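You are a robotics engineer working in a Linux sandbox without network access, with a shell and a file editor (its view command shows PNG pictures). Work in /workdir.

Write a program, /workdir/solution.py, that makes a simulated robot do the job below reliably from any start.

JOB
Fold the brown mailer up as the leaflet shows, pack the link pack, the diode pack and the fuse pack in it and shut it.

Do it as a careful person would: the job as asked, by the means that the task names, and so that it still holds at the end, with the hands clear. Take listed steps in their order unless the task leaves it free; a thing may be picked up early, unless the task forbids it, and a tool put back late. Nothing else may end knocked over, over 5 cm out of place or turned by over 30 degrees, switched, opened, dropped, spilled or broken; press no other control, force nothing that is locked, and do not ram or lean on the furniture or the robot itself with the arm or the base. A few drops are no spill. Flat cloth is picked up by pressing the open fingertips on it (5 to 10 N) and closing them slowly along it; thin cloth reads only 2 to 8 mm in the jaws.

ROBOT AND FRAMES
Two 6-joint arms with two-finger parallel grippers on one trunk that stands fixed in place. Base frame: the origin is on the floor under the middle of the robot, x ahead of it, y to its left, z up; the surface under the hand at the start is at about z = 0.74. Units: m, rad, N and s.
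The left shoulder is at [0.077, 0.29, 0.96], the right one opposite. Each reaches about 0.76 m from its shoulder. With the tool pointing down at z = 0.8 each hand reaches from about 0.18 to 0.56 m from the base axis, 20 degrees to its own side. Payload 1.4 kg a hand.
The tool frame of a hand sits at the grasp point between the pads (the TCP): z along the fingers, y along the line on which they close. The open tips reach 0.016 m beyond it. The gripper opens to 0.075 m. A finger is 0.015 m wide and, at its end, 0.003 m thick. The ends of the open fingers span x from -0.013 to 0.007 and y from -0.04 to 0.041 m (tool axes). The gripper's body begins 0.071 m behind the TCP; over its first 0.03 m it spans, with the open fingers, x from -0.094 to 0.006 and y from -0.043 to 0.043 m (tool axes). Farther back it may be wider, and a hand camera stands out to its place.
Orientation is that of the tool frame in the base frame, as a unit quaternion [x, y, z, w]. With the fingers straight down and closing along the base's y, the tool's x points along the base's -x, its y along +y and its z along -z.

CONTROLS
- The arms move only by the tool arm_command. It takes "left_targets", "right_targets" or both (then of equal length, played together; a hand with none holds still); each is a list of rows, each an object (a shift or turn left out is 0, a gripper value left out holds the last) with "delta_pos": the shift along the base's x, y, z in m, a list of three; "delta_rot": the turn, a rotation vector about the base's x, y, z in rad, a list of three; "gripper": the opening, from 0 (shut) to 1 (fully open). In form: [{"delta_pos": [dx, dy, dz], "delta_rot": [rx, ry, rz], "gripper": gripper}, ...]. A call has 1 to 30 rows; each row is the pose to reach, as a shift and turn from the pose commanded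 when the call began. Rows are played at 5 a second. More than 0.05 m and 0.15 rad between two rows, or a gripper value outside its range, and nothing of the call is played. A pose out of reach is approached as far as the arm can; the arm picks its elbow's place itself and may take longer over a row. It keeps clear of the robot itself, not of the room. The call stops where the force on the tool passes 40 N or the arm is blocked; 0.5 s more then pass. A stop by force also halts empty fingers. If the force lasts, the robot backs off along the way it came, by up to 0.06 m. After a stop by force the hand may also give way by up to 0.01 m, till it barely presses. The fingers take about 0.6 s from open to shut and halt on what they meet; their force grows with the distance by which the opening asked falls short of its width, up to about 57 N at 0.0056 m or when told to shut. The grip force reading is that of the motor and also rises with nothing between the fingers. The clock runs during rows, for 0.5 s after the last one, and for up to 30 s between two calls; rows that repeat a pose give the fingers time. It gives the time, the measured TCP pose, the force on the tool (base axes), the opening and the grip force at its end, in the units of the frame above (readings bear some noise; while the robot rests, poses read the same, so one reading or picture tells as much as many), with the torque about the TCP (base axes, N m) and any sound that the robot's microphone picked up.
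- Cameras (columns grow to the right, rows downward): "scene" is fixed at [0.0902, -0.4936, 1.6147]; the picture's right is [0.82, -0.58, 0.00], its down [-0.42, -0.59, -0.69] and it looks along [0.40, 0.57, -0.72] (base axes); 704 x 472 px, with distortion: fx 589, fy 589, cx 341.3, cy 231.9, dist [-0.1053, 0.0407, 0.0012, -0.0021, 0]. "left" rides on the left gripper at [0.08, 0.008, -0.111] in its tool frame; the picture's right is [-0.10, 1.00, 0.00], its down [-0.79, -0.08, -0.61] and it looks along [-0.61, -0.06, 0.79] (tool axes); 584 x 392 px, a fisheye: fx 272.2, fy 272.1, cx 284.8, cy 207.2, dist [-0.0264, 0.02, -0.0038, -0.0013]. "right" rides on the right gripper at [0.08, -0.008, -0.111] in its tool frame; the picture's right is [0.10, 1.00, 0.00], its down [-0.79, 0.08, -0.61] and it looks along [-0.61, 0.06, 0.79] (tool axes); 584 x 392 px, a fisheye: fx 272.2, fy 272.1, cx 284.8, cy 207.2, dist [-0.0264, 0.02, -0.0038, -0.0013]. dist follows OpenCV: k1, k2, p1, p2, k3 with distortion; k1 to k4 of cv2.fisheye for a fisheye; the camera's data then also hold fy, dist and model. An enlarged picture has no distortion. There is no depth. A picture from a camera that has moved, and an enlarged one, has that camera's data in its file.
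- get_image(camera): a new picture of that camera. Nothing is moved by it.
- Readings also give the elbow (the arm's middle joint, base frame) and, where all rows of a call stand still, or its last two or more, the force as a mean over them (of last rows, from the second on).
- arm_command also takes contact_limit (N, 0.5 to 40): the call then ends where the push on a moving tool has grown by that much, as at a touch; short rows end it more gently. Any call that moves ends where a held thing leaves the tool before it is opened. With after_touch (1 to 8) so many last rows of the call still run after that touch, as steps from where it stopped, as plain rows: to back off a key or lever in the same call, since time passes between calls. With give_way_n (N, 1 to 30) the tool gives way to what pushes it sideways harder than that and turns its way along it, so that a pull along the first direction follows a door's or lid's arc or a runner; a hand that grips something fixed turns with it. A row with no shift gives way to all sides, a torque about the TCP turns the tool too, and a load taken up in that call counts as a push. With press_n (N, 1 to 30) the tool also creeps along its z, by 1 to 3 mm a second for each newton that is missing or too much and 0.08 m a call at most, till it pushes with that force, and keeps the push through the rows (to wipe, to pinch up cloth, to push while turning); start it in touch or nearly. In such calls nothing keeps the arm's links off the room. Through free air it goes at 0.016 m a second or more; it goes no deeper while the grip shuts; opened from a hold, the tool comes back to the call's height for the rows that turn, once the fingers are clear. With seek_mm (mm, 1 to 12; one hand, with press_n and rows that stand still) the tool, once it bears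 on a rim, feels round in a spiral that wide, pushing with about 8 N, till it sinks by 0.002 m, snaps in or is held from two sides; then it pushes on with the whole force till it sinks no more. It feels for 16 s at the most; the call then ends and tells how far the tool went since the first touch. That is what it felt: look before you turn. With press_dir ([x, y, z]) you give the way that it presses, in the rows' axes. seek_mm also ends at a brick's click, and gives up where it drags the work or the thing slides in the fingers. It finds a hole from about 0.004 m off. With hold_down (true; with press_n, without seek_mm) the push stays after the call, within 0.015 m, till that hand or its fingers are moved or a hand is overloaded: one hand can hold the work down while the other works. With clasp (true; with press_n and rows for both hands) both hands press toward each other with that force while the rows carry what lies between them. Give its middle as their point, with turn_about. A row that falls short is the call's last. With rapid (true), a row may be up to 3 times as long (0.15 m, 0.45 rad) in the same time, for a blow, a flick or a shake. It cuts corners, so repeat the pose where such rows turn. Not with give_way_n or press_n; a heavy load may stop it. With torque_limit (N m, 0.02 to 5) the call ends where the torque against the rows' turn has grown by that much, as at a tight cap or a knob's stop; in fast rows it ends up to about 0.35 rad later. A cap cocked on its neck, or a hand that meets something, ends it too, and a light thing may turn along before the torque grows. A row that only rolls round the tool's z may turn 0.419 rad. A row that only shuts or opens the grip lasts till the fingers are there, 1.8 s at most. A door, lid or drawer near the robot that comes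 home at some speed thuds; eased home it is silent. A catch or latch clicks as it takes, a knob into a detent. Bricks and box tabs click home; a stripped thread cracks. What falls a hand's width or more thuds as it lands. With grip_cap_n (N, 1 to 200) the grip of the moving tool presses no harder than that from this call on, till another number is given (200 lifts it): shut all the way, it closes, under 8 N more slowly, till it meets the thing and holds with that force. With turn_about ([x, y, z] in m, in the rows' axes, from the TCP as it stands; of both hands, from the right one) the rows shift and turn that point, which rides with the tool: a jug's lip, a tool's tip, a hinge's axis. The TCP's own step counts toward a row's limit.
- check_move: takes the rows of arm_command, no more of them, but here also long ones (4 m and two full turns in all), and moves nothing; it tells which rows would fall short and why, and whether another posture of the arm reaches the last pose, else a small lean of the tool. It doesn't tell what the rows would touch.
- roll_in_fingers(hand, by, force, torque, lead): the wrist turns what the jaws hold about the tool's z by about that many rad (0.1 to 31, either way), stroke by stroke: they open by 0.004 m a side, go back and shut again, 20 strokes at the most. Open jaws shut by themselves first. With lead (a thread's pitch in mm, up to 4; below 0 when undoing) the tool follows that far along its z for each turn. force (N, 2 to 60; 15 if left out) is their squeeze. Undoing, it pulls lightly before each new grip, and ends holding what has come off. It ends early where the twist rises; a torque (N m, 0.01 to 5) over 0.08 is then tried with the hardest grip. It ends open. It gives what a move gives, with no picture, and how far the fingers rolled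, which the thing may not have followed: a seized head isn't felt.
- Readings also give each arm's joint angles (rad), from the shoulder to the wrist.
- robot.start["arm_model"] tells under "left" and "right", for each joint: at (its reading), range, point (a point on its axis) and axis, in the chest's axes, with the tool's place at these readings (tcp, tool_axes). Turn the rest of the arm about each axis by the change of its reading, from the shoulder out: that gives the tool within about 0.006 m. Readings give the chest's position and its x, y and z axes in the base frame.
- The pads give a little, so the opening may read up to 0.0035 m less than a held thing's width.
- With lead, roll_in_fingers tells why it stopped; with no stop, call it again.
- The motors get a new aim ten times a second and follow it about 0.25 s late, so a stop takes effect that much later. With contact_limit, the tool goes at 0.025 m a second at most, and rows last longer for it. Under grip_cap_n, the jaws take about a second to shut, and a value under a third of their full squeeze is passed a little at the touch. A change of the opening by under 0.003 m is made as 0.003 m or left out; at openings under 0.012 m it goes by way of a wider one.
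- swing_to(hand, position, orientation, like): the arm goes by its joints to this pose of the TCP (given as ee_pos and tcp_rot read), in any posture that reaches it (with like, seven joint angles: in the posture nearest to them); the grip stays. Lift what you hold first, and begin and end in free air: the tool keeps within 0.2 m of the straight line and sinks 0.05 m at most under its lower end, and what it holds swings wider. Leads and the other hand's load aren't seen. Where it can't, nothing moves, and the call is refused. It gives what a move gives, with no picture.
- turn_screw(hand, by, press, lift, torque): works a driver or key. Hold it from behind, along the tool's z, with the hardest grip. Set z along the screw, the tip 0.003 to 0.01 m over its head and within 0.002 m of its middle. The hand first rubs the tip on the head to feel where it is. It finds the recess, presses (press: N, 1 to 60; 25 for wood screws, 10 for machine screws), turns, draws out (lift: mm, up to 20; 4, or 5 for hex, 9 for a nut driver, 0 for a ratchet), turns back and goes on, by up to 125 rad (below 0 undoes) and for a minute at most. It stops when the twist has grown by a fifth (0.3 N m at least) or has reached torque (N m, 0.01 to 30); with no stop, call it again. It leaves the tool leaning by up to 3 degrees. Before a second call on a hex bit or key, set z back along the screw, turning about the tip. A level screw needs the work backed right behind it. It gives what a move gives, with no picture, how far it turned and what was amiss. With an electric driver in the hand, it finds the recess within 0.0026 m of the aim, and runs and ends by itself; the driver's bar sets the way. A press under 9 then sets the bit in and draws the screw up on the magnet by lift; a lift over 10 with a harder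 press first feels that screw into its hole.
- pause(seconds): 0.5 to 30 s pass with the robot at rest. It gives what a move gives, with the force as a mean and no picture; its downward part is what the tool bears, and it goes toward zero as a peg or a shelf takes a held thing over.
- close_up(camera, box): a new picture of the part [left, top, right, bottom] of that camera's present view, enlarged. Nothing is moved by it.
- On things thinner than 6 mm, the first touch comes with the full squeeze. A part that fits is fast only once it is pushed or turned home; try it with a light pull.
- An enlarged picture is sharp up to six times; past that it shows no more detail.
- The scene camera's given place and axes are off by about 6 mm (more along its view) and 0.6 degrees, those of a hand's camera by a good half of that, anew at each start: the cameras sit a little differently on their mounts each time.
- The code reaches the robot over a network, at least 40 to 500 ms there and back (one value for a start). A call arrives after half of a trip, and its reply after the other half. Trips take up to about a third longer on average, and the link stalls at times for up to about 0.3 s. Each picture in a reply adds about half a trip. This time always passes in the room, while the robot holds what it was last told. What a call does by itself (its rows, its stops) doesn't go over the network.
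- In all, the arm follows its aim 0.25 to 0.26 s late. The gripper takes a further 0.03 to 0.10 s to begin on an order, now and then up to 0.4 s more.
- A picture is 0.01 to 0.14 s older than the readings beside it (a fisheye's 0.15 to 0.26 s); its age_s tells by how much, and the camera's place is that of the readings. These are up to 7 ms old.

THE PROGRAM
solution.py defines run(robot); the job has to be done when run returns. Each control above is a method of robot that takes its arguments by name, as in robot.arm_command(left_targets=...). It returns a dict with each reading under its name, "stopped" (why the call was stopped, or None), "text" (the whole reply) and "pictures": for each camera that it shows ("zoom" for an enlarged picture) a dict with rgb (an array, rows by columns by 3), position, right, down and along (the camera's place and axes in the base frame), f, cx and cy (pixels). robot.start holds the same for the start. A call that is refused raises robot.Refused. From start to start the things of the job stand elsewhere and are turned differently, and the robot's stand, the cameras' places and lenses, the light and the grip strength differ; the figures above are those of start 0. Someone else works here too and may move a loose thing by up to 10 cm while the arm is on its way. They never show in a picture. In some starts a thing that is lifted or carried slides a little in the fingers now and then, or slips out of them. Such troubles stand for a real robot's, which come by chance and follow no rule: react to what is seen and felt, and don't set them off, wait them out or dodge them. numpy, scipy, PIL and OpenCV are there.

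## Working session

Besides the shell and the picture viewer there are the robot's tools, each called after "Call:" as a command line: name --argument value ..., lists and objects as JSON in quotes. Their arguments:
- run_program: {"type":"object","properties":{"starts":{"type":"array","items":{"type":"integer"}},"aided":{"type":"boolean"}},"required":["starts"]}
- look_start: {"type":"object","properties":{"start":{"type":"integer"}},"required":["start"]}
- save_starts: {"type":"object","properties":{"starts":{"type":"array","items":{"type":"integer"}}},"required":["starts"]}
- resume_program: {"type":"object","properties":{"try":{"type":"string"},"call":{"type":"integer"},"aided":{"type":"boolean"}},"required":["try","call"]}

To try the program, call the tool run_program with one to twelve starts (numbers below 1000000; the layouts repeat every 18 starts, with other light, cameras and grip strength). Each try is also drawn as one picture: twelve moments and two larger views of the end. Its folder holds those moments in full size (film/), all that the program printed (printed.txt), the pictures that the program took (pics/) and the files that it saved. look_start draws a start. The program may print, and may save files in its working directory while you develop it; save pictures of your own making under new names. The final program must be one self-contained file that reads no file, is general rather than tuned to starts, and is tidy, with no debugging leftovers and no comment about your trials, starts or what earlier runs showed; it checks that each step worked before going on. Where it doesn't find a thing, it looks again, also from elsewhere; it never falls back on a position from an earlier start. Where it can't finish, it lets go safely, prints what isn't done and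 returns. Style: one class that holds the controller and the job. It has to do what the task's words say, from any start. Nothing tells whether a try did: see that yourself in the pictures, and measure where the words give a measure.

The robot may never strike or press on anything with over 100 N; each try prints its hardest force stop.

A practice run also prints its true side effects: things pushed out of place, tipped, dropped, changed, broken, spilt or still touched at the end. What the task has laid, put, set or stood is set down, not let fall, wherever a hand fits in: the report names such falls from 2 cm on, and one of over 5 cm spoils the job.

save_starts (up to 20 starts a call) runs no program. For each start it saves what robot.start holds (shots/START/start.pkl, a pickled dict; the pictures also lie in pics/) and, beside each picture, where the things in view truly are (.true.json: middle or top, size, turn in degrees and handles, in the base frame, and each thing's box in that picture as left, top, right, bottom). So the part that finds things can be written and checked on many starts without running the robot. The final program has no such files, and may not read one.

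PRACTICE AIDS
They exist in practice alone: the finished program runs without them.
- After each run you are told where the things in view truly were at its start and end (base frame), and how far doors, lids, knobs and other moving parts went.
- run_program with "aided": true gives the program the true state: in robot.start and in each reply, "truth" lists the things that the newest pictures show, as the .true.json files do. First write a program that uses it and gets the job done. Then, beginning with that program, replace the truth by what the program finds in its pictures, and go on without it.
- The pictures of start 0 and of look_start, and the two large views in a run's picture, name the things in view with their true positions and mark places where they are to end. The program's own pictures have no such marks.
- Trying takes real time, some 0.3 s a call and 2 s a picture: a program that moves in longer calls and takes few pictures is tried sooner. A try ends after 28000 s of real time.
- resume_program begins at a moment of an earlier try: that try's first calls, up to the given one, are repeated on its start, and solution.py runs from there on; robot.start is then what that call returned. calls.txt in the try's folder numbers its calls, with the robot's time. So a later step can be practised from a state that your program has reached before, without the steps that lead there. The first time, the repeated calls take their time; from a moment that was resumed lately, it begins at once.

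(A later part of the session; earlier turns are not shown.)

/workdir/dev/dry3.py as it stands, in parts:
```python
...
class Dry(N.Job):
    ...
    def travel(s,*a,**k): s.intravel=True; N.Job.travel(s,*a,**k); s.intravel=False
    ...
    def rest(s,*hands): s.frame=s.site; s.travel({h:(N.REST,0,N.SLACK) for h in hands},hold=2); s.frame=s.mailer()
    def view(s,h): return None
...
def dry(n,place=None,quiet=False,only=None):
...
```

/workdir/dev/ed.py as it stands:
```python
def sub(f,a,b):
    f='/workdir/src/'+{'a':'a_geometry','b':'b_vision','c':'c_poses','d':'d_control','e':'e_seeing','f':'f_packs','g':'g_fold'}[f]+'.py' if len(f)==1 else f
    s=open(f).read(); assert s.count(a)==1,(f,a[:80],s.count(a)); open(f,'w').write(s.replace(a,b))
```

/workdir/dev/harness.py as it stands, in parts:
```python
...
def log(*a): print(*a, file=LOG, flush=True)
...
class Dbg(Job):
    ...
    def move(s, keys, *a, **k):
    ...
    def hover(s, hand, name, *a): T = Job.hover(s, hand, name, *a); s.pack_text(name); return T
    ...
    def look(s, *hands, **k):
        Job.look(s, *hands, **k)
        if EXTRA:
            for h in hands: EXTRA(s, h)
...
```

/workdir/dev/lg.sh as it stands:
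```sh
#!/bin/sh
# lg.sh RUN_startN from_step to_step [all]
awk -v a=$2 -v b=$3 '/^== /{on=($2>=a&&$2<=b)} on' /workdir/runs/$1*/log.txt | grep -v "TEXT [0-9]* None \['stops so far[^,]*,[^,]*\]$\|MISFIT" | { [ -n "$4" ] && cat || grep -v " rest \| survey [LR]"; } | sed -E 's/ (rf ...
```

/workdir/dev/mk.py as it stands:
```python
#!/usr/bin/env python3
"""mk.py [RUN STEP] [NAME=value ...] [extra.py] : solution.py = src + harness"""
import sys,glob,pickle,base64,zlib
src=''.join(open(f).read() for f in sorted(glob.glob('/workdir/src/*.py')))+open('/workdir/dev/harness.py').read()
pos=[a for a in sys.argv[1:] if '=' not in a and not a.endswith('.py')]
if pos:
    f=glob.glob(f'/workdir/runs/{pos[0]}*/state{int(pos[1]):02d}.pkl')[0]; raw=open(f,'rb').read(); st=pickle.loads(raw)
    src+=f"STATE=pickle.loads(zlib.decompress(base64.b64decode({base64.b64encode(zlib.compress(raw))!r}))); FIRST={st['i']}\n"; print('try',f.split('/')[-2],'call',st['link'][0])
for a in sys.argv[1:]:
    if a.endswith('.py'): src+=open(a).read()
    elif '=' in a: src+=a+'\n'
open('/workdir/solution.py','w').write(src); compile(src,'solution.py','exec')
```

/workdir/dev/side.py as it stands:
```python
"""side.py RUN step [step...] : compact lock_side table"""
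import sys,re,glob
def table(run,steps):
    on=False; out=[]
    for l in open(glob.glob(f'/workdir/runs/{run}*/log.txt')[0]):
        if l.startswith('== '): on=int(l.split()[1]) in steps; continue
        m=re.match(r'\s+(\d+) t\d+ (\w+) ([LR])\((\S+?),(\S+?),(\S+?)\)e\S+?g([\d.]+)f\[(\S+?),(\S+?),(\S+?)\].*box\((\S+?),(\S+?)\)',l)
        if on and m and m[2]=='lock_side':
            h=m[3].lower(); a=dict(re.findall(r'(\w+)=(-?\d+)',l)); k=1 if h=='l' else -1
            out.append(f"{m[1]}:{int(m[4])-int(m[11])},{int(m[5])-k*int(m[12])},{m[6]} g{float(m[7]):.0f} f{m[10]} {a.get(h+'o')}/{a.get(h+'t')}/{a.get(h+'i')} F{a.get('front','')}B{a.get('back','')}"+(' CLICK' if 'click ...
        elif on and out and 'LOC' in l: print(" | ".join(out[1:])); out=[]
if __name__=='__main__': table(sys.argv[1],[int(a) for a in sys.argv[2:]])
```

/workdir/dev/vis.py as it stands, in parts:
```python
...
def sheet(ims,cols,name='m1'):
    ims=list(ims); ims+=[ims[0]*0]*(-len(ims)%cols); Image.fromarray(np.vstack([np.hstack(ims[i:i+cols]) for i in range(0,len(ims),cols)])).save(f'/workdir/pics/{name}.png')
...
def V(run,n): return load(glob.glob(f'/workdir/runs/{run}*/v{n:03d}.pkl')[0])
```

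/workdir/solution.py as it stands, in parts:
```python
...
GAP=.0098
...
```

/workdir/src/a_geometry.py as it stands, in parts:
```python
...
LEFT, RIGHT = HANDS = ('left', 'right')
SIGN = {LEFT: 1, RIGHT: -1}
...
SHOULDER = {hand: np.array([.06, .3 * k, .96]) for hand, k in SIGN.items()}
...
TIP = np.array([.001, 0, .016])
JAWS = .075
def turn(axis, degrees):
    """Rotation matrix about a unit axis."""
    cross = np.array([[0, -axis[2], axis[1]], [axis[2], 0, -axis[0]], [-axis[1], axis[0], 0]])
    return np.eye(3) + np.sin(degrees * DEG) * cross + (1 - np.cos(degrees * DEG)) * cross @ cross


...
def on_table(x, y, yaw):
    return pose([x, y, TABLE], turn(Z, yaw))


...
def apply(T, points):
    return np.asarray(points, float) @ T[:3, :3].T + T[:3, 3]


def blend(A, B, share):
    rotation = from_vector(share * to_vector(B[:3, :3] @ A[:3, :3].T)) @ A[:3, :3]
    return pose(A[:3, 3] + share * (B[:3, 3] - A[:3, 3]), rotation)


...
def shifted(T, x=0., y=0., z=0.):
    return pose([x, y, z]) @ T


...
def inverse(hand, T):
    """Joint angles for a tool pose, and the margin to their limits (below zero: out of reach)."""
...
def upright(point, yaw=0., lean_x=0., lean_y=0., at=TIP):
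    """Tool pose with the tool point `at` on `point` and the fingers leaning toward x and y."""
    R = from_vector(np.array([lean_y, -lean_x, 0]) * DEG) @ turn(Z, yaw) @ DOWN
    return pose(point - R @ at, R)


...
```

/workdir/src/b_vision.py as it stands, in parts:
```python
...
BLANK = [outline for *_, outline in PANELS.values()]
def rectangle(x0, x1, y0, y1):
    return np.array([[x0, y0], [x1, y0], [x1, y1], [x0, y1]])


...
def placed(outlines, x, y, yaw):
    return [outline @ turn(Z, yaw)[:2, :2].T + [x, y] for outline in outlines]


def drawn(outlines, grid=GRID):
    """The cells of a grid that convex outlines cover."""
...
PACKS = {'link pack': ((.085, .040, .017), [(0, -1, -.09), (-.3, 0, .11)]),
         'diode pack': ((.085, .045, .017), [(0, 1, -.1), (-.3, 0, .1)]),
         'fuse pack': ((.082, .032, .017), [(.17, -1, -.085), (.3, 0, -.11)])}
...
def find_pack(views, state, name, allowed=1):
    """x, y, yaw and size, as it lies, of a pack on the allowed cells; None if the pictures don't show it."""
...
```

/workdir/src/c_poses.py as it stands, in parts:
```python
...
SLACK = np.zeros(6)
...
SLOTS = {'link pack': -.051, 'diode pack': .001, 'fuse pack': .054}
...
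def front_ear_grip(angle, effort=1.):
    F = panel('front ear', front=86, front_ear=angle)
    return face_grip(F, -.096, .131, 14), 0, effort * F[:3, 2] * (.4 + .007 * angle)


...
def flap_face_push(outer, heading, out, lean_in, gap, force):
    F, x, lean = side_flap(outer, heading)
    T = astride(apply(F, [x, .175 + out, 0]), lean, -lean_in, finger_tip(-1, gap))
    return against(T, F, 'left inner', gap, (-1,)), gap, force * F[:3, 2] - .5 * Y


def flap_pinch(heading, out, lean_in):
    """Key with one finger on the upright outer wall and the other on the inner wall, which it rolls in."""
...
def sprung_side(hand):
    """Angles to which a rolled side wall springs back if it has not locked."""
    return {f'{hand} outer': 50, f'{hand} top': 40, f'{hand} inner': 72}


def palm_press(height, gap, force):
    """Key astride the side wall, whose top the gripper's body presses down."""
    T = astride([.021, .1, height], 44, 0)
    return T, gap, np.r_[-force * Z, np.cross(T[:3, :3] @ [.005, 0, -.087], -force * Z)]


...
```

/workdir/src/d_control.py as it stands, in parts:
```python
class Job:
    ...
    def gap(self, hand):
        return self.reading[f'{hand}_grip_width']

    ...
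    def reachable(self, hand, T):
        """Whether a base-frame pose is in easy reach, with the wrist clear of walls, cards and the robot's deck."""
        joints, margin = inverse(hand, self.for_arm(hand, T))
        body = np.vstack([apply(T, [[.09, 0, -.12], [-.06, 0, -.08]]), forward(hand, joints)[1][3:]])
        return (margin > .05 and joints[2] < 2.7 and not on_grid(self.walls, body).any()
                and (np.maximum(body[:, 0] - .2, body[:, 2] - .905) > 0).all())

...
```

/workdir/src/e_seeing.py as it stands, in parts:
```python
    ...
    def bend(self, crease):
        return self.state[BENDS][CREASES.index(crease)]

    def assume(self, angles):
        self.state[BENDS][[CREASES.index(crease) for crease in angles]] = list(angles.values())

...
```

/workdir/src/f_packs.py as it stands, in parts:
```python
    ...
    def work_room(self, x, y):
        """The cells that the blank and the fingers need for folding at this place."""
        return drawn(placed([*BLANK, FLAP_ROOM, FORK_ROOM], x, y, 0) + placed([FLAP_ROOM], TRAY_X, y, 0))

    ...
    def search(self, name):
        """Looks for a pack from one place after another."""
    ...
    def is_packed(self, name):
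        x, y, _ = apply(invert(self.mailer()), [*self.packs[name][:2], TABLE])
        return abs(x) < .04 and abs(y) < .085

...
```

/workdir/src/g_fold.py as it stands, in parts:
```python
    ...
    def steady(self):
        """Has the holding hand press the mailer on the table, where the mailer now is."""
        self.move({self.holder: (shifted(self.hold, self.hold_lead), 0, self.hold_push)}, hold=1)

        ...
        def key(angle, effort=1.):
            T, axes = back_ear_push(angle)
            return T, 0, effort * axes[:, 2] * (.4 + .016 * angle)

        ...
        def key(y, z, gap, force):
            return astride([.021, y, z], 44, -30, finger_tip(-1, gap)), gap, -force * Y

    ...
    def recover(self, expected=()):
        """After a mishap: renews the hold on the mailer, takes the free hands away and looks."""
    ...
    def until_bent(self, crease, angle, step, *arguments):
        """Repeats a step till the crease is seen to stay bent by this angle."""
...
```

```bash
cd /workdir; python3 dev/side.py 073_start12 11; grep "  ff\|TEXT" runs/073_start12/log.txt | cut -c1-70 | tr '\n' ' ' | cut -c1-600
```

```text
168:22,95,38 g19 f8 90/23/135 F85B89 | 169:23,99,37 g17 f8 90/34/130 F85B89 | 170:27,102,20 g12 f11 90/53/124 F85B89 | 173:24,101,19 g8 f19 90/58/122 F85B89 | 174:23,103,18 g8 f23 90/58/122 F85B89 | 175:22,107,13 g8 f27 90/58/121 F85B89 | 176:20,107,13 g8 f30 90/58/121 F85B89 | 177:23,100,15 g18 f26 89/76/95 F85B89 | 178:18,100,99 g26 f-4 52/40/75 FB89
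186:24,91,45 g34 f11 85/46/92 F85B90 | 187:25,90,45 g34 f11 86/47/92 F85B90 | 188:27,91,42 g34 f23 86/49/94 F85B90 | 189:30,91,34 g34 f21 87/52/96 F86B89 | 190:30,92,23 g31 f19 88/59/97 F86B89 | 191:28,96,20 g27 f21 88/62/98 F86B89 | 192:27,102,17 g16 f26 90/73/99 F86B89 | 193:28,99,19 g19 f24 89/74/98 F86B89 | 194:19,101,99 g26 f-3 52/41/75 FB89
202:19,89,45 g38 f11 85/42/94 F86B91 | 203:22,89,45 g38 f11 85/44/93 F86B91 | 204:24,89,43 g39 f25 85/46/92 F86B91 | 205:25,90,37 g39 f25 86/48/92 F86B91 | 206:26,91,31 g38 f27 86/50/92 F86B91 | 207:27,91,24 g38 f22 87/53/95 F86B90 | 208:26,92,19 g37 f22 87/57/93 F86B90 | 209:29,92,22 g31 f23 88/60/95 F86B90 | 212:17,103,101 g26 f-4 52/41/75 FB89
220:22,90,45 g34 f9 85/46/92 F86B91 | 221:23,91,44 g35 f11 86/48/92 F86B90 | 222:25,91,41 g35 f23 86/49/93 F86B90 | 223:28,91,33 g34 f20 87/52/96 F86B90 | 224:30,92,23 g32 f17 88/58/97 F86B89 | 225:28,95,20 g29 f22 88/60/98 F86B89 | 226:27,103,16 g16 f26 90/73/100 F86B89 | 227:29,100,20 g18 f23 90/71/104 F86B89 | 228:18,101,99 g26 f-4 52/42/75 FB89
   ff 7.0   TEXT 171 stopped in row 5 (right hand): the held thing left the tool    ff 59.4    ff 58.7    ff 59.4    ff 58.9    ff 13.8    ff 9.3    ff 7.9    ff 5.9    ff 15.8    ff 12.8    ff 12.0    ff 11.5    ff 9.3    ff 8.7   TEXT 210 stopped in row 4 (right hand): the held thing left the tool    ff 11.9    ff 8.8    ff 8.7    ff 5.9    ff 14.3 
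```

```bash
cd /workdir; cat > /tmp/x.py <<'E'
def lock_side(s, hand):
    s.move({hand: [flap_pinch(208, .036, 22), flap_pinch(220, .037, 19), flap_pinch(232, .038, 15)]}, step=.004)
    T, _, force = flap_pinch(255, .041, 4)
    s.move({hand: (T, .0165, force)}, step=.006)
    s.move({hand: palm_press(.026, 0, 0)}, hold=4)
    for force in (10, 16):
        s.move({hand: palm_press(.011, 0, force)}, step=.006, hold=3, grip_cap_n=8)
    s.move({hand: [palm_press(.016, 0, 0)] + [palm_press(.016, .015, 0)] * 3 + [palm_press(.016, GAP, 0)]}, hold=3)
    for force in (6, 12, 17, 22):
        s.move({hand: palm_press(.011, GAP, force)}, step=.006, hold=3)
        log('   ff', s.reading[f'{hand}_finger_force'])
        if 'click' in s.reading['text']: break
    s.move({hand: palm_press(.008, .018, 19)}, hold=4, grip_cap_n=20)
    T = palm_press(.012, 0, 0)[0]
    s.move({hand: [(T, .026, SLACK), shifted(T, z=.02), shifted(T, z=.085)]}, step=.025, hold=1)
    s.assume({f'{hand} front ear': 88, f'{hand} back ear': 88, **sprung_side(hand)})
    s.look(hand, expected=dict.fromkeys(sprung_side(hand), 90))
Dbg.lock_side=lock_side
E
python3 dev/mk.py 071_start12 11 LAST=11 GAP=.01 /tmp/x.py
```

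```text
try 071_start12 call 160
```

Call:
resume_program --try "071_start12" --call 160 --aided true

```text
start 12: the program ran to its end; ended at 366 s after 24 calls; force stops 0; side effects: mailer lid is still touched; mailer left dust is still touched; picture: runs/074_start12/film.png
truly, at the start (base frame, m): brown mailer middle [0.374, 0.098, 0.741], turned -86.0 degrees; link pack middle [0.336, -0.191, 0.748], turned 2.0 degrees; brown mailer inside top [0.378, 0.099, 0.743], turned -86.0 degrees; diode pack middle [0.528, -0.129, 0.748], turned -128.0 degrees; fuse pack middle [0.551, 0.324, 0.748], turned -122.0 degrees; brown mailer right front ear middle [0.294, -0.032, 0.741], turned to -0.0 degrees (shut 90.0, open 0.0); brown mailer right wall top middle [0.385, -0.073, 0.741], turned to 0.0 degrees (shut 90.0, open 0.0); brown mailer right inner wall middle [0.387, -0.108, 0.741], turned to 0.0 degrees (shut 90.0, open 0.0); brown mailer right outer wall middle [0.382, -0.037, 0.741], turned to -0.0 degrees (shut 90.0, open 0.0); brown mailer left outer wall middle [0.365, 0.234, 0.741], turned to -0.0 degrees (shut 90.0, open 0.0); brown mailer left front ear middle [0.278, 0.218, 0.741], turned to -0.0 degrees (shut 90.0, open 0.0); brown mailer left wall top middle [0.363, 0.27, 0.741], turned to 0.0 degrees (shut 90.0, open 0.0); brown mailer left inner wall middle [0.36, 0.305, 0.741], turned to 0.0 degrees (shut 90.0, open 0.0); brown mailer right back ear middle [0.469, -0.021, 0.741], turned to 0.0 degrees (shut 90.0, open 0.0); four-stud strip middle [0.33, -0.25, 0.745], turned -3.0 degrees; brown mailer front wall middle [0.285, 0.093, 0.741], turned to 0.0 degrees (shut 90.0, open 0.0)
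truly, at the end (base frame, m): brown mailer middle [0.381, 0.062, 0.741], turned -90.0 degrees; link pack middle [0.288, -0.207, 0.748], turned 4.0 degrees; brown mailer inside top [0.385, 0.062, 0.743], turned -90.0 degrees; diode pack middle [0.47, -0.2, 0.748], turned -129.0 degrees; brown mailer left lid wing middle [0.435, 0.179, 0.862], turned to 1.2 degrees (shut 90.0, open 0.0); brown mailer left back ear middle [0.436, 0.188, 0.773], turned to 0.5 degrees (shut 90.0, open 0.0); brown mailer lid middle [0.437, 0.063, 0.861], turned to -0.3 degrees (shut 90.0, open 0.0); brown mailer back wall middle [0.437, 0.063, 0.774], turned to 90.5 degrees (shut 90.0, open 0.0); brown mailer left outer wall middle [0.38, 0.198, 0.742], turned to 0.3 degrees (shut 90.0, open 0.0); brown mailer tuck flap middle [0.436, 0.063, 0.945], turned to 0.0 degrees (shut 90.0, open 0.0); brown mailer right lid wing middle [0.435, -0.053, 0.862], turned to 5.7 degrees (shut 90.0, open 0.0); brown mailer left wall top middle [0.38, 0.234, 0.742], turned to -0.2 degrees (shut 90.0, open 0.0); brown mailer left front ear middle [0.317, 0.186, 0.772], turned to -12.3 degrees (shut 90.0, open 0.0); brown mailer right wall top middle [0.381, -0.038, 0.806], turned to 90.6 degrees (shut 90.0, open 0.0); brown mailer left inner wall middle [0.38, 0.267, 0.754], turned to 21.3 degrees (shut 90.0, open 0.0); brown mailer right front ear middle [0.349, -0.038, 0.774], turned to 89.5 degrees (shut 90.0, open 0.0)
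truly, parts that move: brown mailer right front ear turns from 90 (shut) to 0 (open) degrees: -0 at the start, -0 to 90 on the way, 89.5 at the end; brown mailer right wall top turns from 90 (shut) to 0 (open) degrees: 0 at the start, -0.7 to 90.8 on the way, 90.6 at the end; brown mailer right inner wall turns from 90 (shut) to 0 (open) degrees: 0 at the start, 0 to 134.9 on the way, 88.8 at the end; brown mailer right outer wall turns from 90 (shut) to 0 (open) degrees: -0 at the start, -0 to 90.4 on the way, 89.6 at the end; brown mailer left outer wall turns from 90 (shut) to 0 (open) degrees: -0 at the start, -0 to 0.3 on the way, 0.3 at the end; brown mailer left front ear turns from 90 (shut) to 0 (open) degrees: -0 at the start, -12.3 to -0 on the way, -12.3 at the end; brown mailer left wall top turns from 90 (shut) to 0 (open) degrees: 0 at the start, -0.2 to 0 on the way, -0.2 at the end; brown mailer left inner wall turns from 90 (shut) to 0 (open) degrees: 0 at the start, 0 to 21.3 on the way, 21.3 at the end
END right side 184 366  box(2,2)-1 back=90 lfe=-12 li=21 lw=1 rfe=90 rt=91 rw=6
```

```bash
cd /workdir; python3 dev/side.py 074_start12 11; grep "  ff\|TEXT" runs/074_start12/log.txt | cut -c1-70 | tr '\n' ' ' | cut -c1-600
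```

```text
168:21,94,37 g19 f7 90/24/135 F85B89 | 169:23,98,36 g16 f6 90/35/130 F85B89 | 170:26,100,20 g14 f16 90/49/124 F85B89 | 171:25,103,19 g12 f23 90/55/122 F85B89 | 176:22,100,21 g10 f-4 90/58/120 F85B89 | 177:21,99,18 g10 f14 90/63/116 F85B89 | 178:22,100,17 g10 f17 90/76/104 F85B89 | 179:21,102,16 g10 f24 90/80/100 F88B90 CLICK | 180:22,99,14 g18 f27 90/91/90 F88B90 | 181:21,99,100 g26 f-4 90/91/89 FB90
  TEXT 172 stopped in row 11 (right hand): the held thing left the too   TEXT 174 stopped in row 1 (right hand): the held thing left the tool    ff 1.2    ff 1.0    ff 1.5 
```

```bash
cd /workdir; cat > /tmp/e.py <<'E'
import sys; sys.path.insert(0,'/workdir/dev')
from ed import sub
sub('g','''        self.move({hand: palm_press(.026, 0, 0)}, hold=4)
        if not .006 < self.gap(hand) < .022:
            raise RuntimeError('the inner wall did not come down inside the ears')
        # A light squeeze lets the pads slide, so that the gripper's body bears on the wall.
        for force, squeeze in ((10, 7), (16, 6), (21, 6), (21, 3.5), (21, 11), (23, 5)):
            self.move({hand: palm_press(.011, 0, force)}, step=.006, hold=3, grip_cap_n=squeeze)
            if 'click' in self.reading['text']:
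                break
        self.move({hand: palm_press(.008, .018, 19)}, hold=4, grip_cap_n=20)
''','''        self.move({hand: palm_press(.026, 0, 0)}, hold=4)
        if not .006 < self.gap(hand) < .024:
            raise RuntimeError('the inner wall did not come down inside the ears')
        self.move({hand: palm_press(.011, 0, 14)}, step=.006, hold=6, grip_cap_n=8)
        any(self.press_wall(hand, gap) for gap in (.01, .0107, .0094))
        self.move({hand: palm_press(.008, .018, 20)}, hold=4, grip_cap_n=20)
''')
sub('g','''    def let_go(self):''','''    def press_wall(self, hand, gap):
        """Presses a side wall's top with the gripper's body while the jaws only guide it; tells whether it clicked."""
        self.move({hand: [palm_press(.016, .015, 0)] * 3 + [palm_press(.016, gap, 0)]}, hold=3, grip_cap_n=12)
        for force in (8, 14, 18, 22):
            self.move({hand: palm_press(.011, gap, force)}, step=.006, hold=3, grip_cap_n=12)
            if 'click' in self.reading['text']:
                return True
        return False

    def let_go(self):''')
sub('g','''        start = shifted(start, y=.011 + .0001 * heading * (heading > 30))
''','''        start, lead = shifted(start, y=.011 + .0001 * heading * (heading > 30)), self.hold_lead
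        # Leaning the back wall out lifts its ear's corner, on which the rising wall would jam.
        self.lean_back(lead + .002)
''')
sub('g','''                # The wall bears on an ear's corner: leaning the back wall out lifts the corner.
                self.hold_lead += .003
                self.steady()
        self.move({hand: [flap_face_push(76, 130, .042, 30, .06, 1.2), flap_face_push(88, 152, .043, 26, JAWS, 1.3)]}, .01)
''','''                self.lean_back(lead + .005)
        self.move({hand: [flap_face_push(76, 130, .042, 30, .06, 1.2), flap_face_push(88, 152, .043, 26, JAWS, 1.3)]}, .01)
        self.lean_back(lead)
''')
sub('g','''        if abs(error) > 1.5 and min(self.bend(f'{hand} top') for hand in HANDS) < 60:
            self.hold_lead = np.clip(self.hold_lead + .0008 * error, -.016, .006)
        self.steady()
''','''        self.lean_back(np.clip(self.hold_lead + .0008 * error * (abs(error) > 1.5), -.016, .006))

    def lean_back(self, lead):
        """Leans the back wall out by the holding hand, as long as no side wall keeps it upright."""
        if max(self.bend(f'{hand} top') for hand in HANDS) < 60:
            self.hold_lead = lead
        self.steady()
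''')
sub('g','''key(.055, .083, JAWS, 2.5), key(.072, .074, .044, 3.5)]},
                  step=.006, hold=2, grip_cap_n=12)''','''key(.055, .083, JAWS, 3), key(.072, .074, .044, 5)]},
                  step=.006, hold=7, grip_cap_n=12)''')
sub('g','''        T = front_ear_grip(32)[0]
        start = shifted(T, *apply(front_ear_grip(-8)[0], TIP) - apply(T, TIP))
        self.travel({hand: (shifted(start, z=.06), .041)})
''','''        T = front_ear_grip(32)[0]
        start = shifted(T, *apply(front_ear_grip(-8)[0], TIP) - apply(T, TIP) + .004 * X)
        self.travel({hand: (shifted(start, z=.06), .055)})
''')
sub('g','''        self.move({hand: [(start, .015), (blend(start, T, .5), 0)]})
''','''        self.move({hand: [(start, .015), (start, .015), (blend(start, T, .5), 0)]})
''')
sub('g','''    def until_bent(self, crease, angle, step, *arguments):
        """Repeats a step till the crease is seen to stay bent by this angle."""
''','''    def until_bent(self, crease, angle, step, *arguments):
        """Repeats a step till the crease is seen to stay bent by this angle."""
        halfway = sprung_side(crease.split()[0]) if crease.endswith('top') else {crease: .8 * angle}
''')
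sub('g','''                self.recover(sprung_side(crease.split()[0]) if crease.endswith('top') else {crease: angle + 15})''','''                self.recover(halfway)''')
E
python3 /tmp/e.py; grep -n "min(self.bend(f'{hand} top')" src/*.py; W=200 dev/lg.sh 071_start12 6 6 | cut -c1-230 | head -14
```

```text
== 6 raise the front call 80 t 141
  81 t144 raise_front R(-94,60,79)e(-1,1,-3)g75.1f[1,1,2] L(39,46,60)e(-1,1,-3)g22.0f[-5,2,1] box(1,2)-0 front=17
  82 t148 pin L(27,50,-4)e(-13,5,-7)g22.0f[-1,0,27] box(1,2)-0 front=17 li=22
  83 t150 raise_front R(-95,59,21)e(-2,-0,-1)g75.1f[0,-1,3] box(1,2)-0 front=17 li=22
  TEXT 84 stopped in row 4 (left hand): the force on the tool passed its limit at 40 N (the readings ['stops so far: 1, the hardest at 40 N', 'stopped in row 4 (left hand): the force on the tool passe
  84 t151 raise_front R(-83,57,24)e(0,0,0)g66.7f[1,0,1] box(2,2)-0 front=18 li=22 STOP stopped in row 4 (left hand): the force on the tool passed its limit at 40 N (the readings are from after the sto
  85 t154 withdraw L(27,70,91)e(-7,0,-5)g33.9f[-1,-2,-3] box(4,1)-0 front=18 li=22 ri=21
  86 t158 withdraw R(-92,77,121)e(3,-1,6)g72.8f[-1,0,-3] box(4,1)-0 front=18 li=22
  LOC v26 [0.38  0.064 1.529] 0.7s 1.00 off(-1,0)-0.7 
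  91 t166 raise_front R(-92,61,79)e(1,2,-3)g75.1f[1,0,3] L(37,45,58)e(-3,0,-5)g22.0f[-6,3,1] box(-1,0)-1 front=18
  92 t170 pin L(28,46,-4)e(-12,1,-7)g22.0f[1,2,30] box(-1,0)-1 front=18 li=22
  93 t172 raise_front R(-92,60,19)e(1,1,-3)g75.1f[1,0,3] box(-1,0)-1 front=18
  94 t176 raise_front R(-8,53,45)e(3,-2,-1)g44.9f[-9,2,3] box(0,0)0 front=122
  95 t178 raise_front R(0,53,37)e(-1,-2,1)g44.9f[-10,2,6] box(0,0)0 front=135 lfe=-1 rfe=-1 ri=21
```

```bash
cd /workdir; W=150 dev/lg.sh 071_start12 1 1 | head -12; python3 - <<'E'
import sys; sys.path.insert(0,'dev')
from vis import *
vs=[V('071_start12',n) for n in (15,16,45,46)]
sheet([v['picture']['rgb'] for v in vs],2)
for v in vs: print(v['n'],v['hand'],v['step'],find_pack([v],v['state'],'link pack'), v['truth']['link pack']['centre'])
E
```

```text
== 1 make room call 21 t 26
  site [0.38 0.06 0.  ]
  slide link pack [ 0.338 -0.193  0.   ] right [ 0.12 -0.04]
  22 t35 hover R(337,195,83)e(-1,2,-4)g0.0f[1,0,3] box(0,0)0 
  pack link pack [ 0.341 -0.191  3.   ] true (array([ 0.34 , -0.192,  0.748]), 2.0, 0, '(-57,-286,8)')
  24 t38 drag R(336,192,17)e(-5,1,-0)g0.0f[-2,1,10] [link(284,-208,748)5,0] box(0,0)0 
  25 t42 drag R(465,234,10)e(4,3,-7)g0.0f[-5,1,2] [link(288,-207,748)4,0] box(0,0)0 
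  26 t43 drag R(453,232,11)e(2,3,-6)g0.0f[7,-1,-2] box(0,0)0 
  27 t44 drag R(456,230,12)e(2,1,-5)g0.0f[-7,2,1] box(0,0)0 
  28 t46 drag R(458,231,72)e(2,1,-0)g0.0f[0,-1,-3] box(0,0)0 
  pack link pack None true (array([ 0.292, -0.208,  0.748]), 4.0, 0, '(-106,-298,8)')
  slide diode pack [ 0.534 -0.129 54.   ] right [-0.056 -0.072]
15 right make room [np.float64(0.34050000000000025), np.float64(-0.19149999999999973), 3, (0.085, 0.04, 0.017)] [0.336, -0.191, 0.748]
16 right make room None [0.288, -0.207, 0.748]
45 right pack the link pack None [0.288, -0.207, 0.748]
46 left pack the link pack [np.float64(0.2630000000000002), np.float64(-0.21699999999999975), 75, (0.085, 0.04, 0.017)] [0.288, -0.207, 0.748]
```

View /workdir/pics/m1.png

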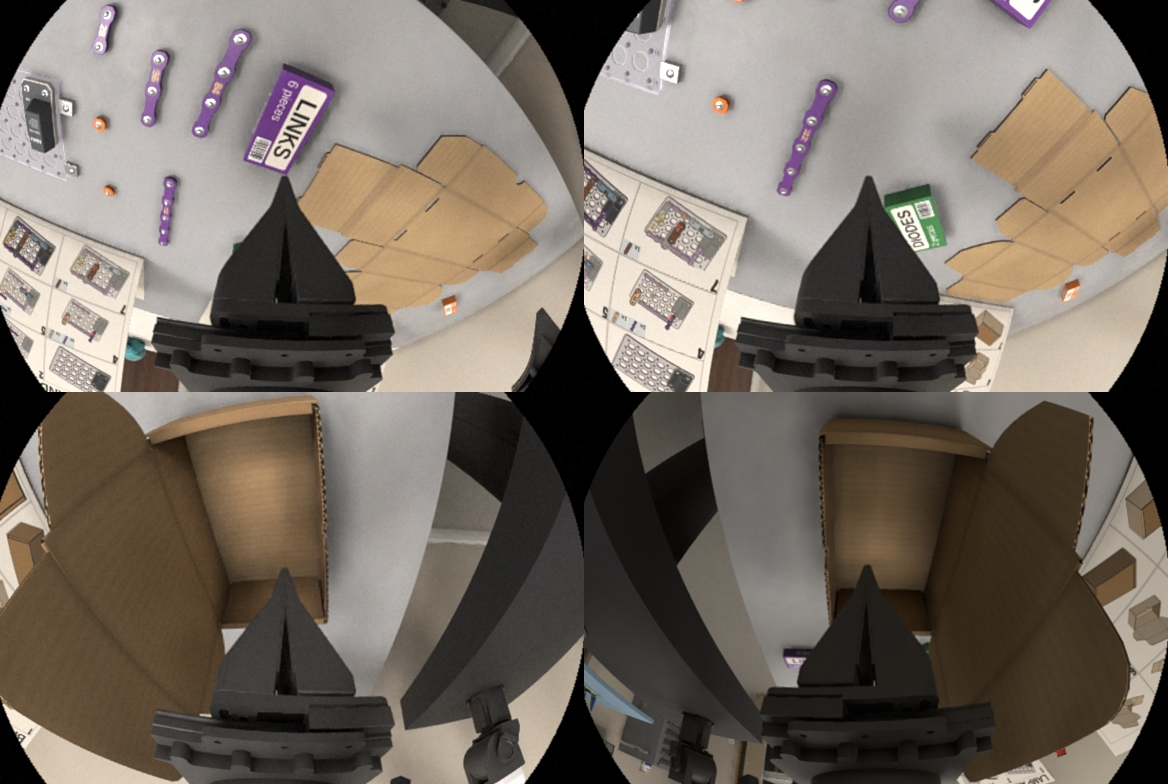

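```bash
cd /workdir; cat > /tmp/e.py <<'E'
import sys; sys.path.insert(0,'/workdir/dev')
from ed import sub
sub('g','''        halfway = sprung_side(crease.split()[0]) if crease.endswith('top') else {crease: .8 * angle}
''','')
sub('g','''                self.recover(halfway)''','''                self.recover(after_mishap(crease, angle))''')
sub('c','''def palm_press(''','''def after_mishap(crease, angle):
    """The most that a step which broke off can be taken to have done to a crease."""
    if crease.endswith('top'):
        return sprung_side(crease.split()[0])
    return {crease: 30 if crease.endswith('front ear') else angle + 15}


def palm_press(''')
sub('g','''angle=.13, hold=20)
        end = front_ear_grip(88, 0)''','''angle=.13, hold=20)
        if self.gap(hand) < .0007:
            raise RuntimeError('the ear slipped out of the grip')
        end = front_ear_grip(88, 0)''')
sub('c','''TRAY_X = .4
''','''BEHIND_LID = rectangle(.2, .45, -.17, .17)
TRAY_X = .4
''')
sub('f','''        room = np.maximum(self.work_room(*self.site[:2, 3]), drawn([o for place in way for o in placed(BLANK, *place)]))
        for _ in range(5):
''','''        swept = [outline for place in way for outline in placed(BLANK, *place)] + placed([BEHIND_LID], *way[-1])
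        room = np.maximum(self.work_room(*self.site[:2, 3]), drawn(swept))
        for _ in range(7):
            for name in PACKS:
                self.search(name)
''')
sub('f','''        x, y, yaw, size = pack
        for hand in sorted(HANDS, key=lambda hand: -SIGN[hand] * (y - self.site[1, 3])):
            poses = [on_table(x, y, yaw + flip) @ upright([.003, 0, size[2] - .01], 0, 33) for flip in (0, 180)]
            poses = [T for T in poses if self.reachable(hand, T) and self.reachable(hand, shifted(T, z=.07))]
            if poses:
                return hand, max(poses, key=lambda T: inverse(hand, T)[1])
        return None
''','''        x, y, yaw, size = pack
        hand = self.hand_for(y)
        poses = [on_table(x, y, yaw + flip) @ upright([.003, 0, size[2] - .01], 0, 33) for flip in (0, 180)]
        poses = [T for T in poses if self.reachable(hand, T) and self.reachable(hand, shifted(T, z=.07))]
        return max(poses, key=lambda T: inverse(hand, T)[1], default=None)
''')
sub('f','''    def grasp(self, pack):
        """A hand and base-frame pose that can take a pack by its long sides, or None."""''','''    def hand_for(self, y):
        return LEFT if y > self.site[1, 3] else RIGHT

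    def grasp(self, pack):
        """A base-frame pose in which the hand on its side can take a pack by its long sides, or None."""''')
sub('f','''        hand = LEFT if y > self.site[1, 3] else RIGHT
        mailer =''','''        hand = self.hand_for(y)
        mailer =''')
sub('f','''        presses = [on_table(x, y, heading) @ upright([0, 0, size[2]], 0, lean) for lean in (10, 20, 0, 30, 38, -10, 45)]
''','''        near_end = ((np.array(size[:2]) / 2 - .011) / (np.abs(turn(Z, heading - yaw)[:2, 0]) + 1e-6)).min()
        presses = [on_table(x, y, heading) @ upright([-back, 0, size[2]], 0, lean)
                   for back in (0, near_end) for lean in (10, 20, 0, 30, 38, -10, 45)]
''')
sub('f','''        """Looks for a pack from one place after another."""
        for T in SEARCH:
            for hand in sorted(HANDS, key=lambda hand: -SIGN[hand] * SLOTS[name]):
                self.frame = self.site
                self.travel({hand: (T, 0)}, hold=2)
                self.packs[name] = find_pack([self.view(hand)], self.state, name)
                self.rest(hand)
                if self.packs[name]:
                    return
        raise RuntimeError(f'the {name} was not found')
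''','''        """Looks for a pack whose place isn't known, from one spot after another."""
        for T in SEARCH * 2:
            for hand in sorted(HANDS, key=lambda hand: -SIGN[hand] * SLOTS[name]):
                if self.packs[name]:
                    return
                self.frame = self.site
                self.travel({hand: (T, 0)}, hold=2)
                self.packs[name] = find_pack([self.view(hand)], self.state, name)
                self.rest(hand)
        if not self.packs[name]:
            raise RuntimeError(f'the {name} was not found')
''')
sub('f','''            if not self.packs[name]:
                self.search(name)
            if self.is_packed(name):''','''            self.search(name)
            if self.is_packed(name):''')
sub('f','''            hand = grasp[0]
            T = self.hover(hand, name, grasp[1], JAWS)''','''            hand = self.hand_for(self.packs[name][1])
            T = self.hover(hand, name, grasp, JAWS)''')
sub('c','''SEARCH = [upright([-.035, .03, .13], -80, 3, -10), upright([.03, .24, .13], 10, 10, 0), upright([.13, .22, .13], 0, 30, 0),
          upright([-.08, .2, .13], -30, -15, -10)]''','''OVER_TRAY = upright([-.035, .03, .13], -80, 3, -10)
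SEARCH = [upright([0, .24, .15], 10, 5, 0), OVER_TRAY, upright([.13, .22, .13], 0, 30, 0),
          upright([-.08, .2, .13], -30, -15, -10)]''')
sub('f','(SEARCH[0], JAWS)','(OVER_TRAY, JAWS)')
E
python3 /tmp/e.py; cat > dev/dryp.py <<'E'
"""dry run of the pack planning only"""
import sys
exec(open('/workdir/dev/dry3.py').read().split("\nif __name__")[0])
def only(name,j):
    if name.startswith('pack'): j.state[N.PLACE]=[.39,j.site[1,3],0]; j.site=j.mailer(); j.assume({'back':88,'front':88,**{f'{h} {c}':90 for h in N.HANDS for c in ('outer','top','inner','front ear','back ear')}})
    return name in ('find the blank','make room','bring the blank') or name.startswith('pack')
for n in map(int,sys.argv[1:]):
    print('==',n); f,j=dry(n,only=only)
E
(python3 dev/dryp.py 0 1 2 3 4 5 6 7 8 > /tmp/p1.txt 2>&1 &) ; python3 dev/dryp.py 9 10 11 12 13 14 15 16 17 > /tmp/p2.txt 2>&1; sleep 20; cat /tmp/p1.txt /tmp/p2.txt | grep -v "table" | sed 's/ pack//; s/  */ /g' | cut -c1-110 | awk '/^==/{printf "\n"} {printf "%s;", $0}' | cut -c1-420
```

```text
== 0; slide diode [ 0.61 -0.18 57. ] [ 0. -0.056] right lean 20; !! make room call 8 limit right 0.00026 ; site [0.368 0.065];
== 1; !! find the blank call 0 wall -5.04 row 10/12; !! find the blank call 1 wall -0.312 row 0/18; !! find the blank call 4 wall -2.09 row 34/36; slide diode [ 0.51 -0.19 24. ] [ 0. -0.088] right lean 10; site [0.34 0.015]; slide fuse [ 0.49 0.26 121. ] [ 0. -0.04] left lean 10;
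== 2; slide diode [ 0.64 -0.17 0. ] [ 0. -0.024] right lean 30; slide link [ 0.44 -0.18 157. ] [ 0.048 -0.032] right lean 10; site [0.364 0.09 ]; slide fuse [ 0.71 0.37 -11. ] [-0.032 -0.024] left lean 45; !! the fuse pack call 49 limit left 0.00311 ; !! the fuse pack call 53 limit left 0.0188 ;
== 3; slide fuse [ 0.44 0.3 -44. ] [ 0.056 -0.016] left lean 10; slide link [ 0.27 -0.22 149. ] [-0.016 0. ] right lean 10; site [0.352 0.035]; slide link [ 0.26 -0.22 149. ] [0.072 0. ] right lean 10;
== 4; slide fuse [ 0.45 0.34 64. ] [0. 0.024] left lean 10; !! make room call 9 wall -0.352 row 2/3; slide link [ 0.38 -0.23 -134. ] [ 0. -0.024] right lean 10; site [0.36 0.05];
== 5; slide diode [ 0.58 -0.18 30. ] [ 0.016 -0.024] right lean 20; slide link [ 0.4 -0.2 27. ] [ 0. -0.048] right lean 10; site [0.348 0.09 ];
== 6; slide link [ 0.57 -0.15 9. ] [ 0.08 -0.024] right lean 30; slide diode [ 0.62 -0.05 -139. ] [ 0.128 -0.088] right lean 45; site [0.34 0.09]; !! bring the blank call 15 ERROR the right hand cannot reach that far 0 ; !! the link pack call 21 gap 4.58 ; !! the link pack call 22 gap 2.94 ; !! the link pack call 23 gap 13.4 ; !! the link pack call 24 gap 4.83 ; !! the link pack call 25 gap 6.38 ; !! the diode pack c
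== 7; slide diode [ 0.69 -0.06 170. ] [-0.032 -0.136] right lean 45; slide link [ 0.49 -0.14 161. ] [-0.2 0. ] right lean 0; slide link [ 0.29 -0.14 161. ] [-0.016 0.008] right lean 10; site [0.38 0.09]; !! bring the blank call 23 limit right -0.00333 ; !! bring the blank call 24 limit right -0.00352 ; !! bring the blank call 25 limit right -0.00383 ; slide link [ 0.27 -0.13 161. ] [0.072 0. ] right lean 0; !! the di
== 8; slide fuse [ 0.51 0.24 64. ] [0. 0.016] left lean 10; slide link [ 0.4 -0.24 46. ] [ 0.04 -0.024] right lean 10; site [0.34 0.045]; !! the fuse pack call 44 near left lid -5.43 row 7/9; !! the fuse pack call 44 near left tuck -4.98 row 6/9; !! the fuse pack call 44 near left llw -5.33 row 8/9; !! the fuse pack call 48 near left lid -5.49 row 0/7; !! the fuse pack call 48 near left llw -5.46 row 0/7;
== 9; !! find the blank call 0 wall -9.04 row 20/22; !! find the blank call 1 wall -4.31 row 0/18; !! find the blank call 4 wall -6.09 row 34/36; slide fuse [ 0.57 0.21 96. ] [-0.048 0.024] left lean 20; slide link [ 0.5 -0.18 -75. ] [ 0. -0.112] right lean 10; site [0.34 0.01]; !! the link pack call 19 near right rlw -4.36 row 8/9; !! the link pack call 23 near right rlw -4.78 row 0/8; !! the fuse pack call 41 near 
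== 10; slide link [ 0.38 -0.21 -173. ] [ 0. -0.032] right lean 10; site [0.376 0.065];
== 11; slide diode [ 0.61 -0.14 16. ] [ 0.08 -0.024] right lean 38; site [0.372 0.055]; slide link [ 0.68 -0.25 169. ] [-0.008 0. ] right lean 38; !! the link pack call 20 limit right -0.00293 ; slide diode [ 0.69 -0.16 16. ] [-0.032 0. ] right lean 45; !! the diode pack call 35 limit right -0.00181 ; !! the diode pack call 39 limit right 0.0183 ; slide fuse [ 0.7 0.29 -158. ] [-0.032 0. ] left lean 38; !! the fuse p
== 12; slide link [ 0.34 -0.19 2. ] [-0.048 -0.024] right lean 0; slide diode [ 0.53 -0.13 -128. ] [ 0.112 -0.104] right lean 30; site [0.38 0.06]; slide link [ 0.29 -0.22 2. ] [0.064 0. ] right lean 0; !! the diode pack call 41 limit right 0.00139 ; !! the fuse pack call 51 near left llw -5.05 row 7/8; !! the fuse pack call 55 near left llw -5 row 0/7;
== 13; slide diode [ 0.66 -0.19 40. ] [-0.008 -0.032] right lean 38; site [0.376 0.055]; !! the diode pack call 27 limit right -0.000994 ;
== 14; site [0.376 0.055]; slide diode [ 0.68 -0.2 91. ] [-0.104 0. ] right lean 38; !! the diode pack call 27 limit right 0.0101 ; !! the diode pack call 31 limit right 0.0145 ; slide fuse [ 0.58 0.29 -79. ] [-0.04 0.016] left lean 20; !! the fuse pack call 45 near left tuck -5.5 row 3/10;
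== 15; slide fuse [ 0.44 0.31 -17. ] [0.056 0. ] left lean 10; slide diode [ 0.56 -0.17 -102. ] [ 0. -0.072] right lean 20; site [0.344 0.065];
== 16; slide fuse [ 0.62 0.23 175. ] [0. 0.032] left lean 20; !! make room call 8 limit left 0.00177 ; slide diode [ 0.47 -0.19 22. ] [ 0.16 -0.032] right lean 30; site [0.376 0.055]; slide link [ 0.33 -0.27 164. ] [0.016 0.048] right lean 10;
== 17; site [0.376 0.055]; slide link [ 0.3 -0.24 -41. ] [0.016 0. ] right lean 0; slide fuse [ 0.66 0.28 -61. ] [-0.032 -0.008] left lean 30; !! the fuse pack call 45 limit left -0.00114 ;
```

```bash
cd /workdir; grep -n "near" -B7 -A2 dev/dry2.py | cut -c1-260 | head -40; ls runs/*/survey.pkl | sed 's/.*start//; s/\/.*//' | sort -n | uniq -c | tr '\n' ' '; grep -A14 "== 8" /tmp/p1.txt | tail -8; grep -A30 "== 7" /tmp/p1.txt | grep -v limit | head -20
```

```text
27-            if v<w.get(k,(999,))[0]: w[k]=(v,i)
28-        F=frames({SHORT[k]:v for k,v in ang.items()}) if ang is not None else None; s.trace.append((s.step,j.frame.copy(),aims))
29-        for i,(h,q,g) in enumerate(aims):
30-            parts=armparts(h,q,g); low('table '+h,1000*(np.vstack(parts[4:-2])[32:,2].min()-.74)-12,i); low('elbow '+h,2.7-q[2],i)
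31-            if h=='left': low('wall',1000*(.385+j.frame[1,3]-np.vstack(parts)[:,1].max()),i)
32-            if F and not s.quiet:
33-                L=toolcloud(g,.006); C=ap(inv(j.frame),np.vstack([ap(fk(h,q),L[L[:,2]<-.016]),cloud(parts[-5:-2],.015)]))
34:                for n in PANELS: low(f'near {h} {n}',pdist(C,F,n).min()-4,i)
35-        for k,(v,i) in w.items():
36-            if v<0: s.say(k,v,f'row {i}/{len(aims)}')
      3 0       5 3       4 5       3 10       4 12       1 14   slide fuse pack [ 0.51  0.24 64.  ] [0.    0.016] left lean 10
  slide link pack [ 0.4  -0.24 46.  ] [ 0.04  -0.024] right lean 10
  site [0.34  0.045]
  !! pack the fuse pack call 44 near left lid -5.43 row 7/9
  !! pack the fuse pack call 44 near left tuck -4.98 row 6/9
  !! pack the fuse pack call 44 near left llw -5.33 row 8/9
  !! pack the fuse pack call 48 near left lid -5.49 row 0/7
  !! pack the fuse pack call 48 near left llw -5.46 row 0/7
== 7
  slide diode pack [  0.69  -0.06 170.  ] [-0.032 -0.136] right lean 45
  slide link pack [  0.49  -0.14 161.  ] [-0.2  0. ] right lean 0
  slide link pack [  0.29  -0.14 161.  ] [-0.016  0.008] right lean 10
  site [0.38 0.09]
  slide link pack [  0.27  -0.13 161.  ] [0.072 0.   ] right lean 0
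== 8
  slide fuse pack [ 0.51  0.24 64.  ] [0.    0.016] left lean 10
  slide link pack [ 0.4  -0.24 46.  ] [ 0.04  -0.024] right lean 10
  site [0.34  0.045]
  !! pack the fuse pack call 44 near left lid -5.43 row 7/9
  !! pack the fuse pack call 44 near left tuck -4.98 row 6/9
  !! pack the fuse pack call 44 near left llw -5.33 row 8/9
  !! pack the fuse pack call 48 near left lid -5.49 row 0/7
  !! pack the fuse pack call 48 near left llw -5.46 row 0/7
```

```bash
cd /workdir; cat > /tmp/e.py <<'E'
import sys; sys.path.insert(0,'/workdir/dev')
from ed import sub
sub('f','''        poses = [T for T in poses if self.reachable(hand, T) and self.reachable(hand, shifted(T, z=.07))]
        return max(''','''        poses = [T for T in poses if self.reachable(hand, T) and self.reachable(hand, shifted(T, z=.07))
                 and SIGN[hand] * (apply(T, CAMERA)[1] - self.site[1, 3]) > .185]
        return max(''')
sub('d','apply(T, [[.09, 0, -.12], [-.06, 0, -.08]])','apply(T, [CAMERA, [-.06, 0, -.08]])')
sub('a','''JAWS = .075
''','''CAMERA = np.array([.09, 0, -.12])
JAWS = .075
''')
sub('f','''                 + 60 * np.linalg.norm(shifts, axis=1))''','''                 + 60 * np.linalg.norm(shifts, axis=1)
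                 + 400 * np.maximum(0, np.linalg.norm(shifts + [x, y] - SHOULDER[hand][:2], axis=1) - .56))''')
sub('g','''self.site[0, 3]) < .36 else 0''','''self.site[0, 3]) < .335 else 0''')
E
python3 /tmp/e.py; python3 dev/mk.py; (python3 dev/dryp.py 6 7 8 9 > /tmp/p1.txt 2>&1 &) ; python3 dev/dryp.py 11 12 14 16 > /tmp/p2.txt 2>&1; sleep 10; cat /tmp/p1.txt /tmp/p2.txt | grep -v "table\|limit\|find the" | sed 's/ pack//; s/  */ /g' | cut -c1-110 | awk '/^==/{printf "\n"} {printf "%s;", $0}' | cut -c1-520; python3 dev/dry3.py 0 .375 .055 | grep -v table | head
```

```text
== 6; slide link [ 0.57 -0.15 9. ] [ 0.04 -0.032] right lean 20; slide diode [ 0.62 -0.05 -139. ] [ 0.072 -0.08 ] right lean 45; site [0.34 0.09]; slide diode [ 0.69 -0.13 -139. ] [-0.088 -0.04 ] right lean 45; !! the fuse pack call 45 wall -32.2 row 6/9; !! the fuse pack call 46 wall -32.1 row 1/4; !! the fuse pack call 47 wall -23 row 0/1; !! the fuse pack call 48 wall -23 row 0/3; !! the fuse pack call 49 wall -23.1 row 0/7;
== 7; slide diode [ 0.69 -0.06 170. ] [-0.08 -0.136] right lean 45; slide link [ 0.49 -0.14 161. ] [-0.2 0. ] right lean 0; slide link [ 0.29 -0.14 161. ] [-0.016 0.008] right lean 10; site [0.38 0.09]; slide link [ 0.27 -0.13 161. ] [ 0.072 -0.016] right lean 0;
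== 8; slide link [ 0.4 -0.24 46. ] [ 0.04 -0.024] right lean 10; slide fuse [ 0.51 0.24 64. ] [0. 0.016] left lean 10; site [0.34 0.045]; slide fuse [ 0.51 0.26 64. ] [-0.016 -0.048] left lean 10;
== 9; slide fuse [ 0.57 0.21 96. ] [0. 0.024] left lean 20; slide link [ 0.5 -0.18 -75. ] [ 0.024 -0.104] right lean 10; site [0.34 0.01]; slide fuse [ 0.57 0.23 96. ] [ 0. -0.04] left lean 30;
== 11; slide diode [ 0.61 -0.14 16. ] [-0.032 -0.088] right lean 30; site [0.372 0.055]; slide link [ 0.68 -0.25 169. ] [-0.064 -0.048] right lean 38; slide fuse [ 0.7 0.29 -158. ] [-0.08 0.008] left lean 38;
== 12; slide link [ 0.34 -0.19 2. ] [-0.048 -0.024] right lean 0; slide diode [ 0.53 -0.13 -128. ] [ 0.088 -0.112] right lean 20; site [0.38 0.06]; slide link [ 0.29 -0.22 2. ] [0.064 0. ] right lean 0; slide fuse [ 0.55 0.32 -122. ] [0. 0.048] left lean 10;
== 14; site [0.376 0.055]; slide diode [ 0.68 -0.2 91. ] [-0.104 0. ] right lean 38; slide fuse [ 0.58 0.29 -79. ] [ 0. -0.048] left lean 20;
== 16; slide fuse [ 0.62 0.23 175. ] [0. 0.032] left lean 20; slide diode [ 0.47 -0.19 22. ] [ 0.008 -0.024] right lean 10; site [0.376 0.055]; slide link [ 0.33 -0.27 164. ] [0.016 0.048] right lean 10;
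t 610 calls 234
```

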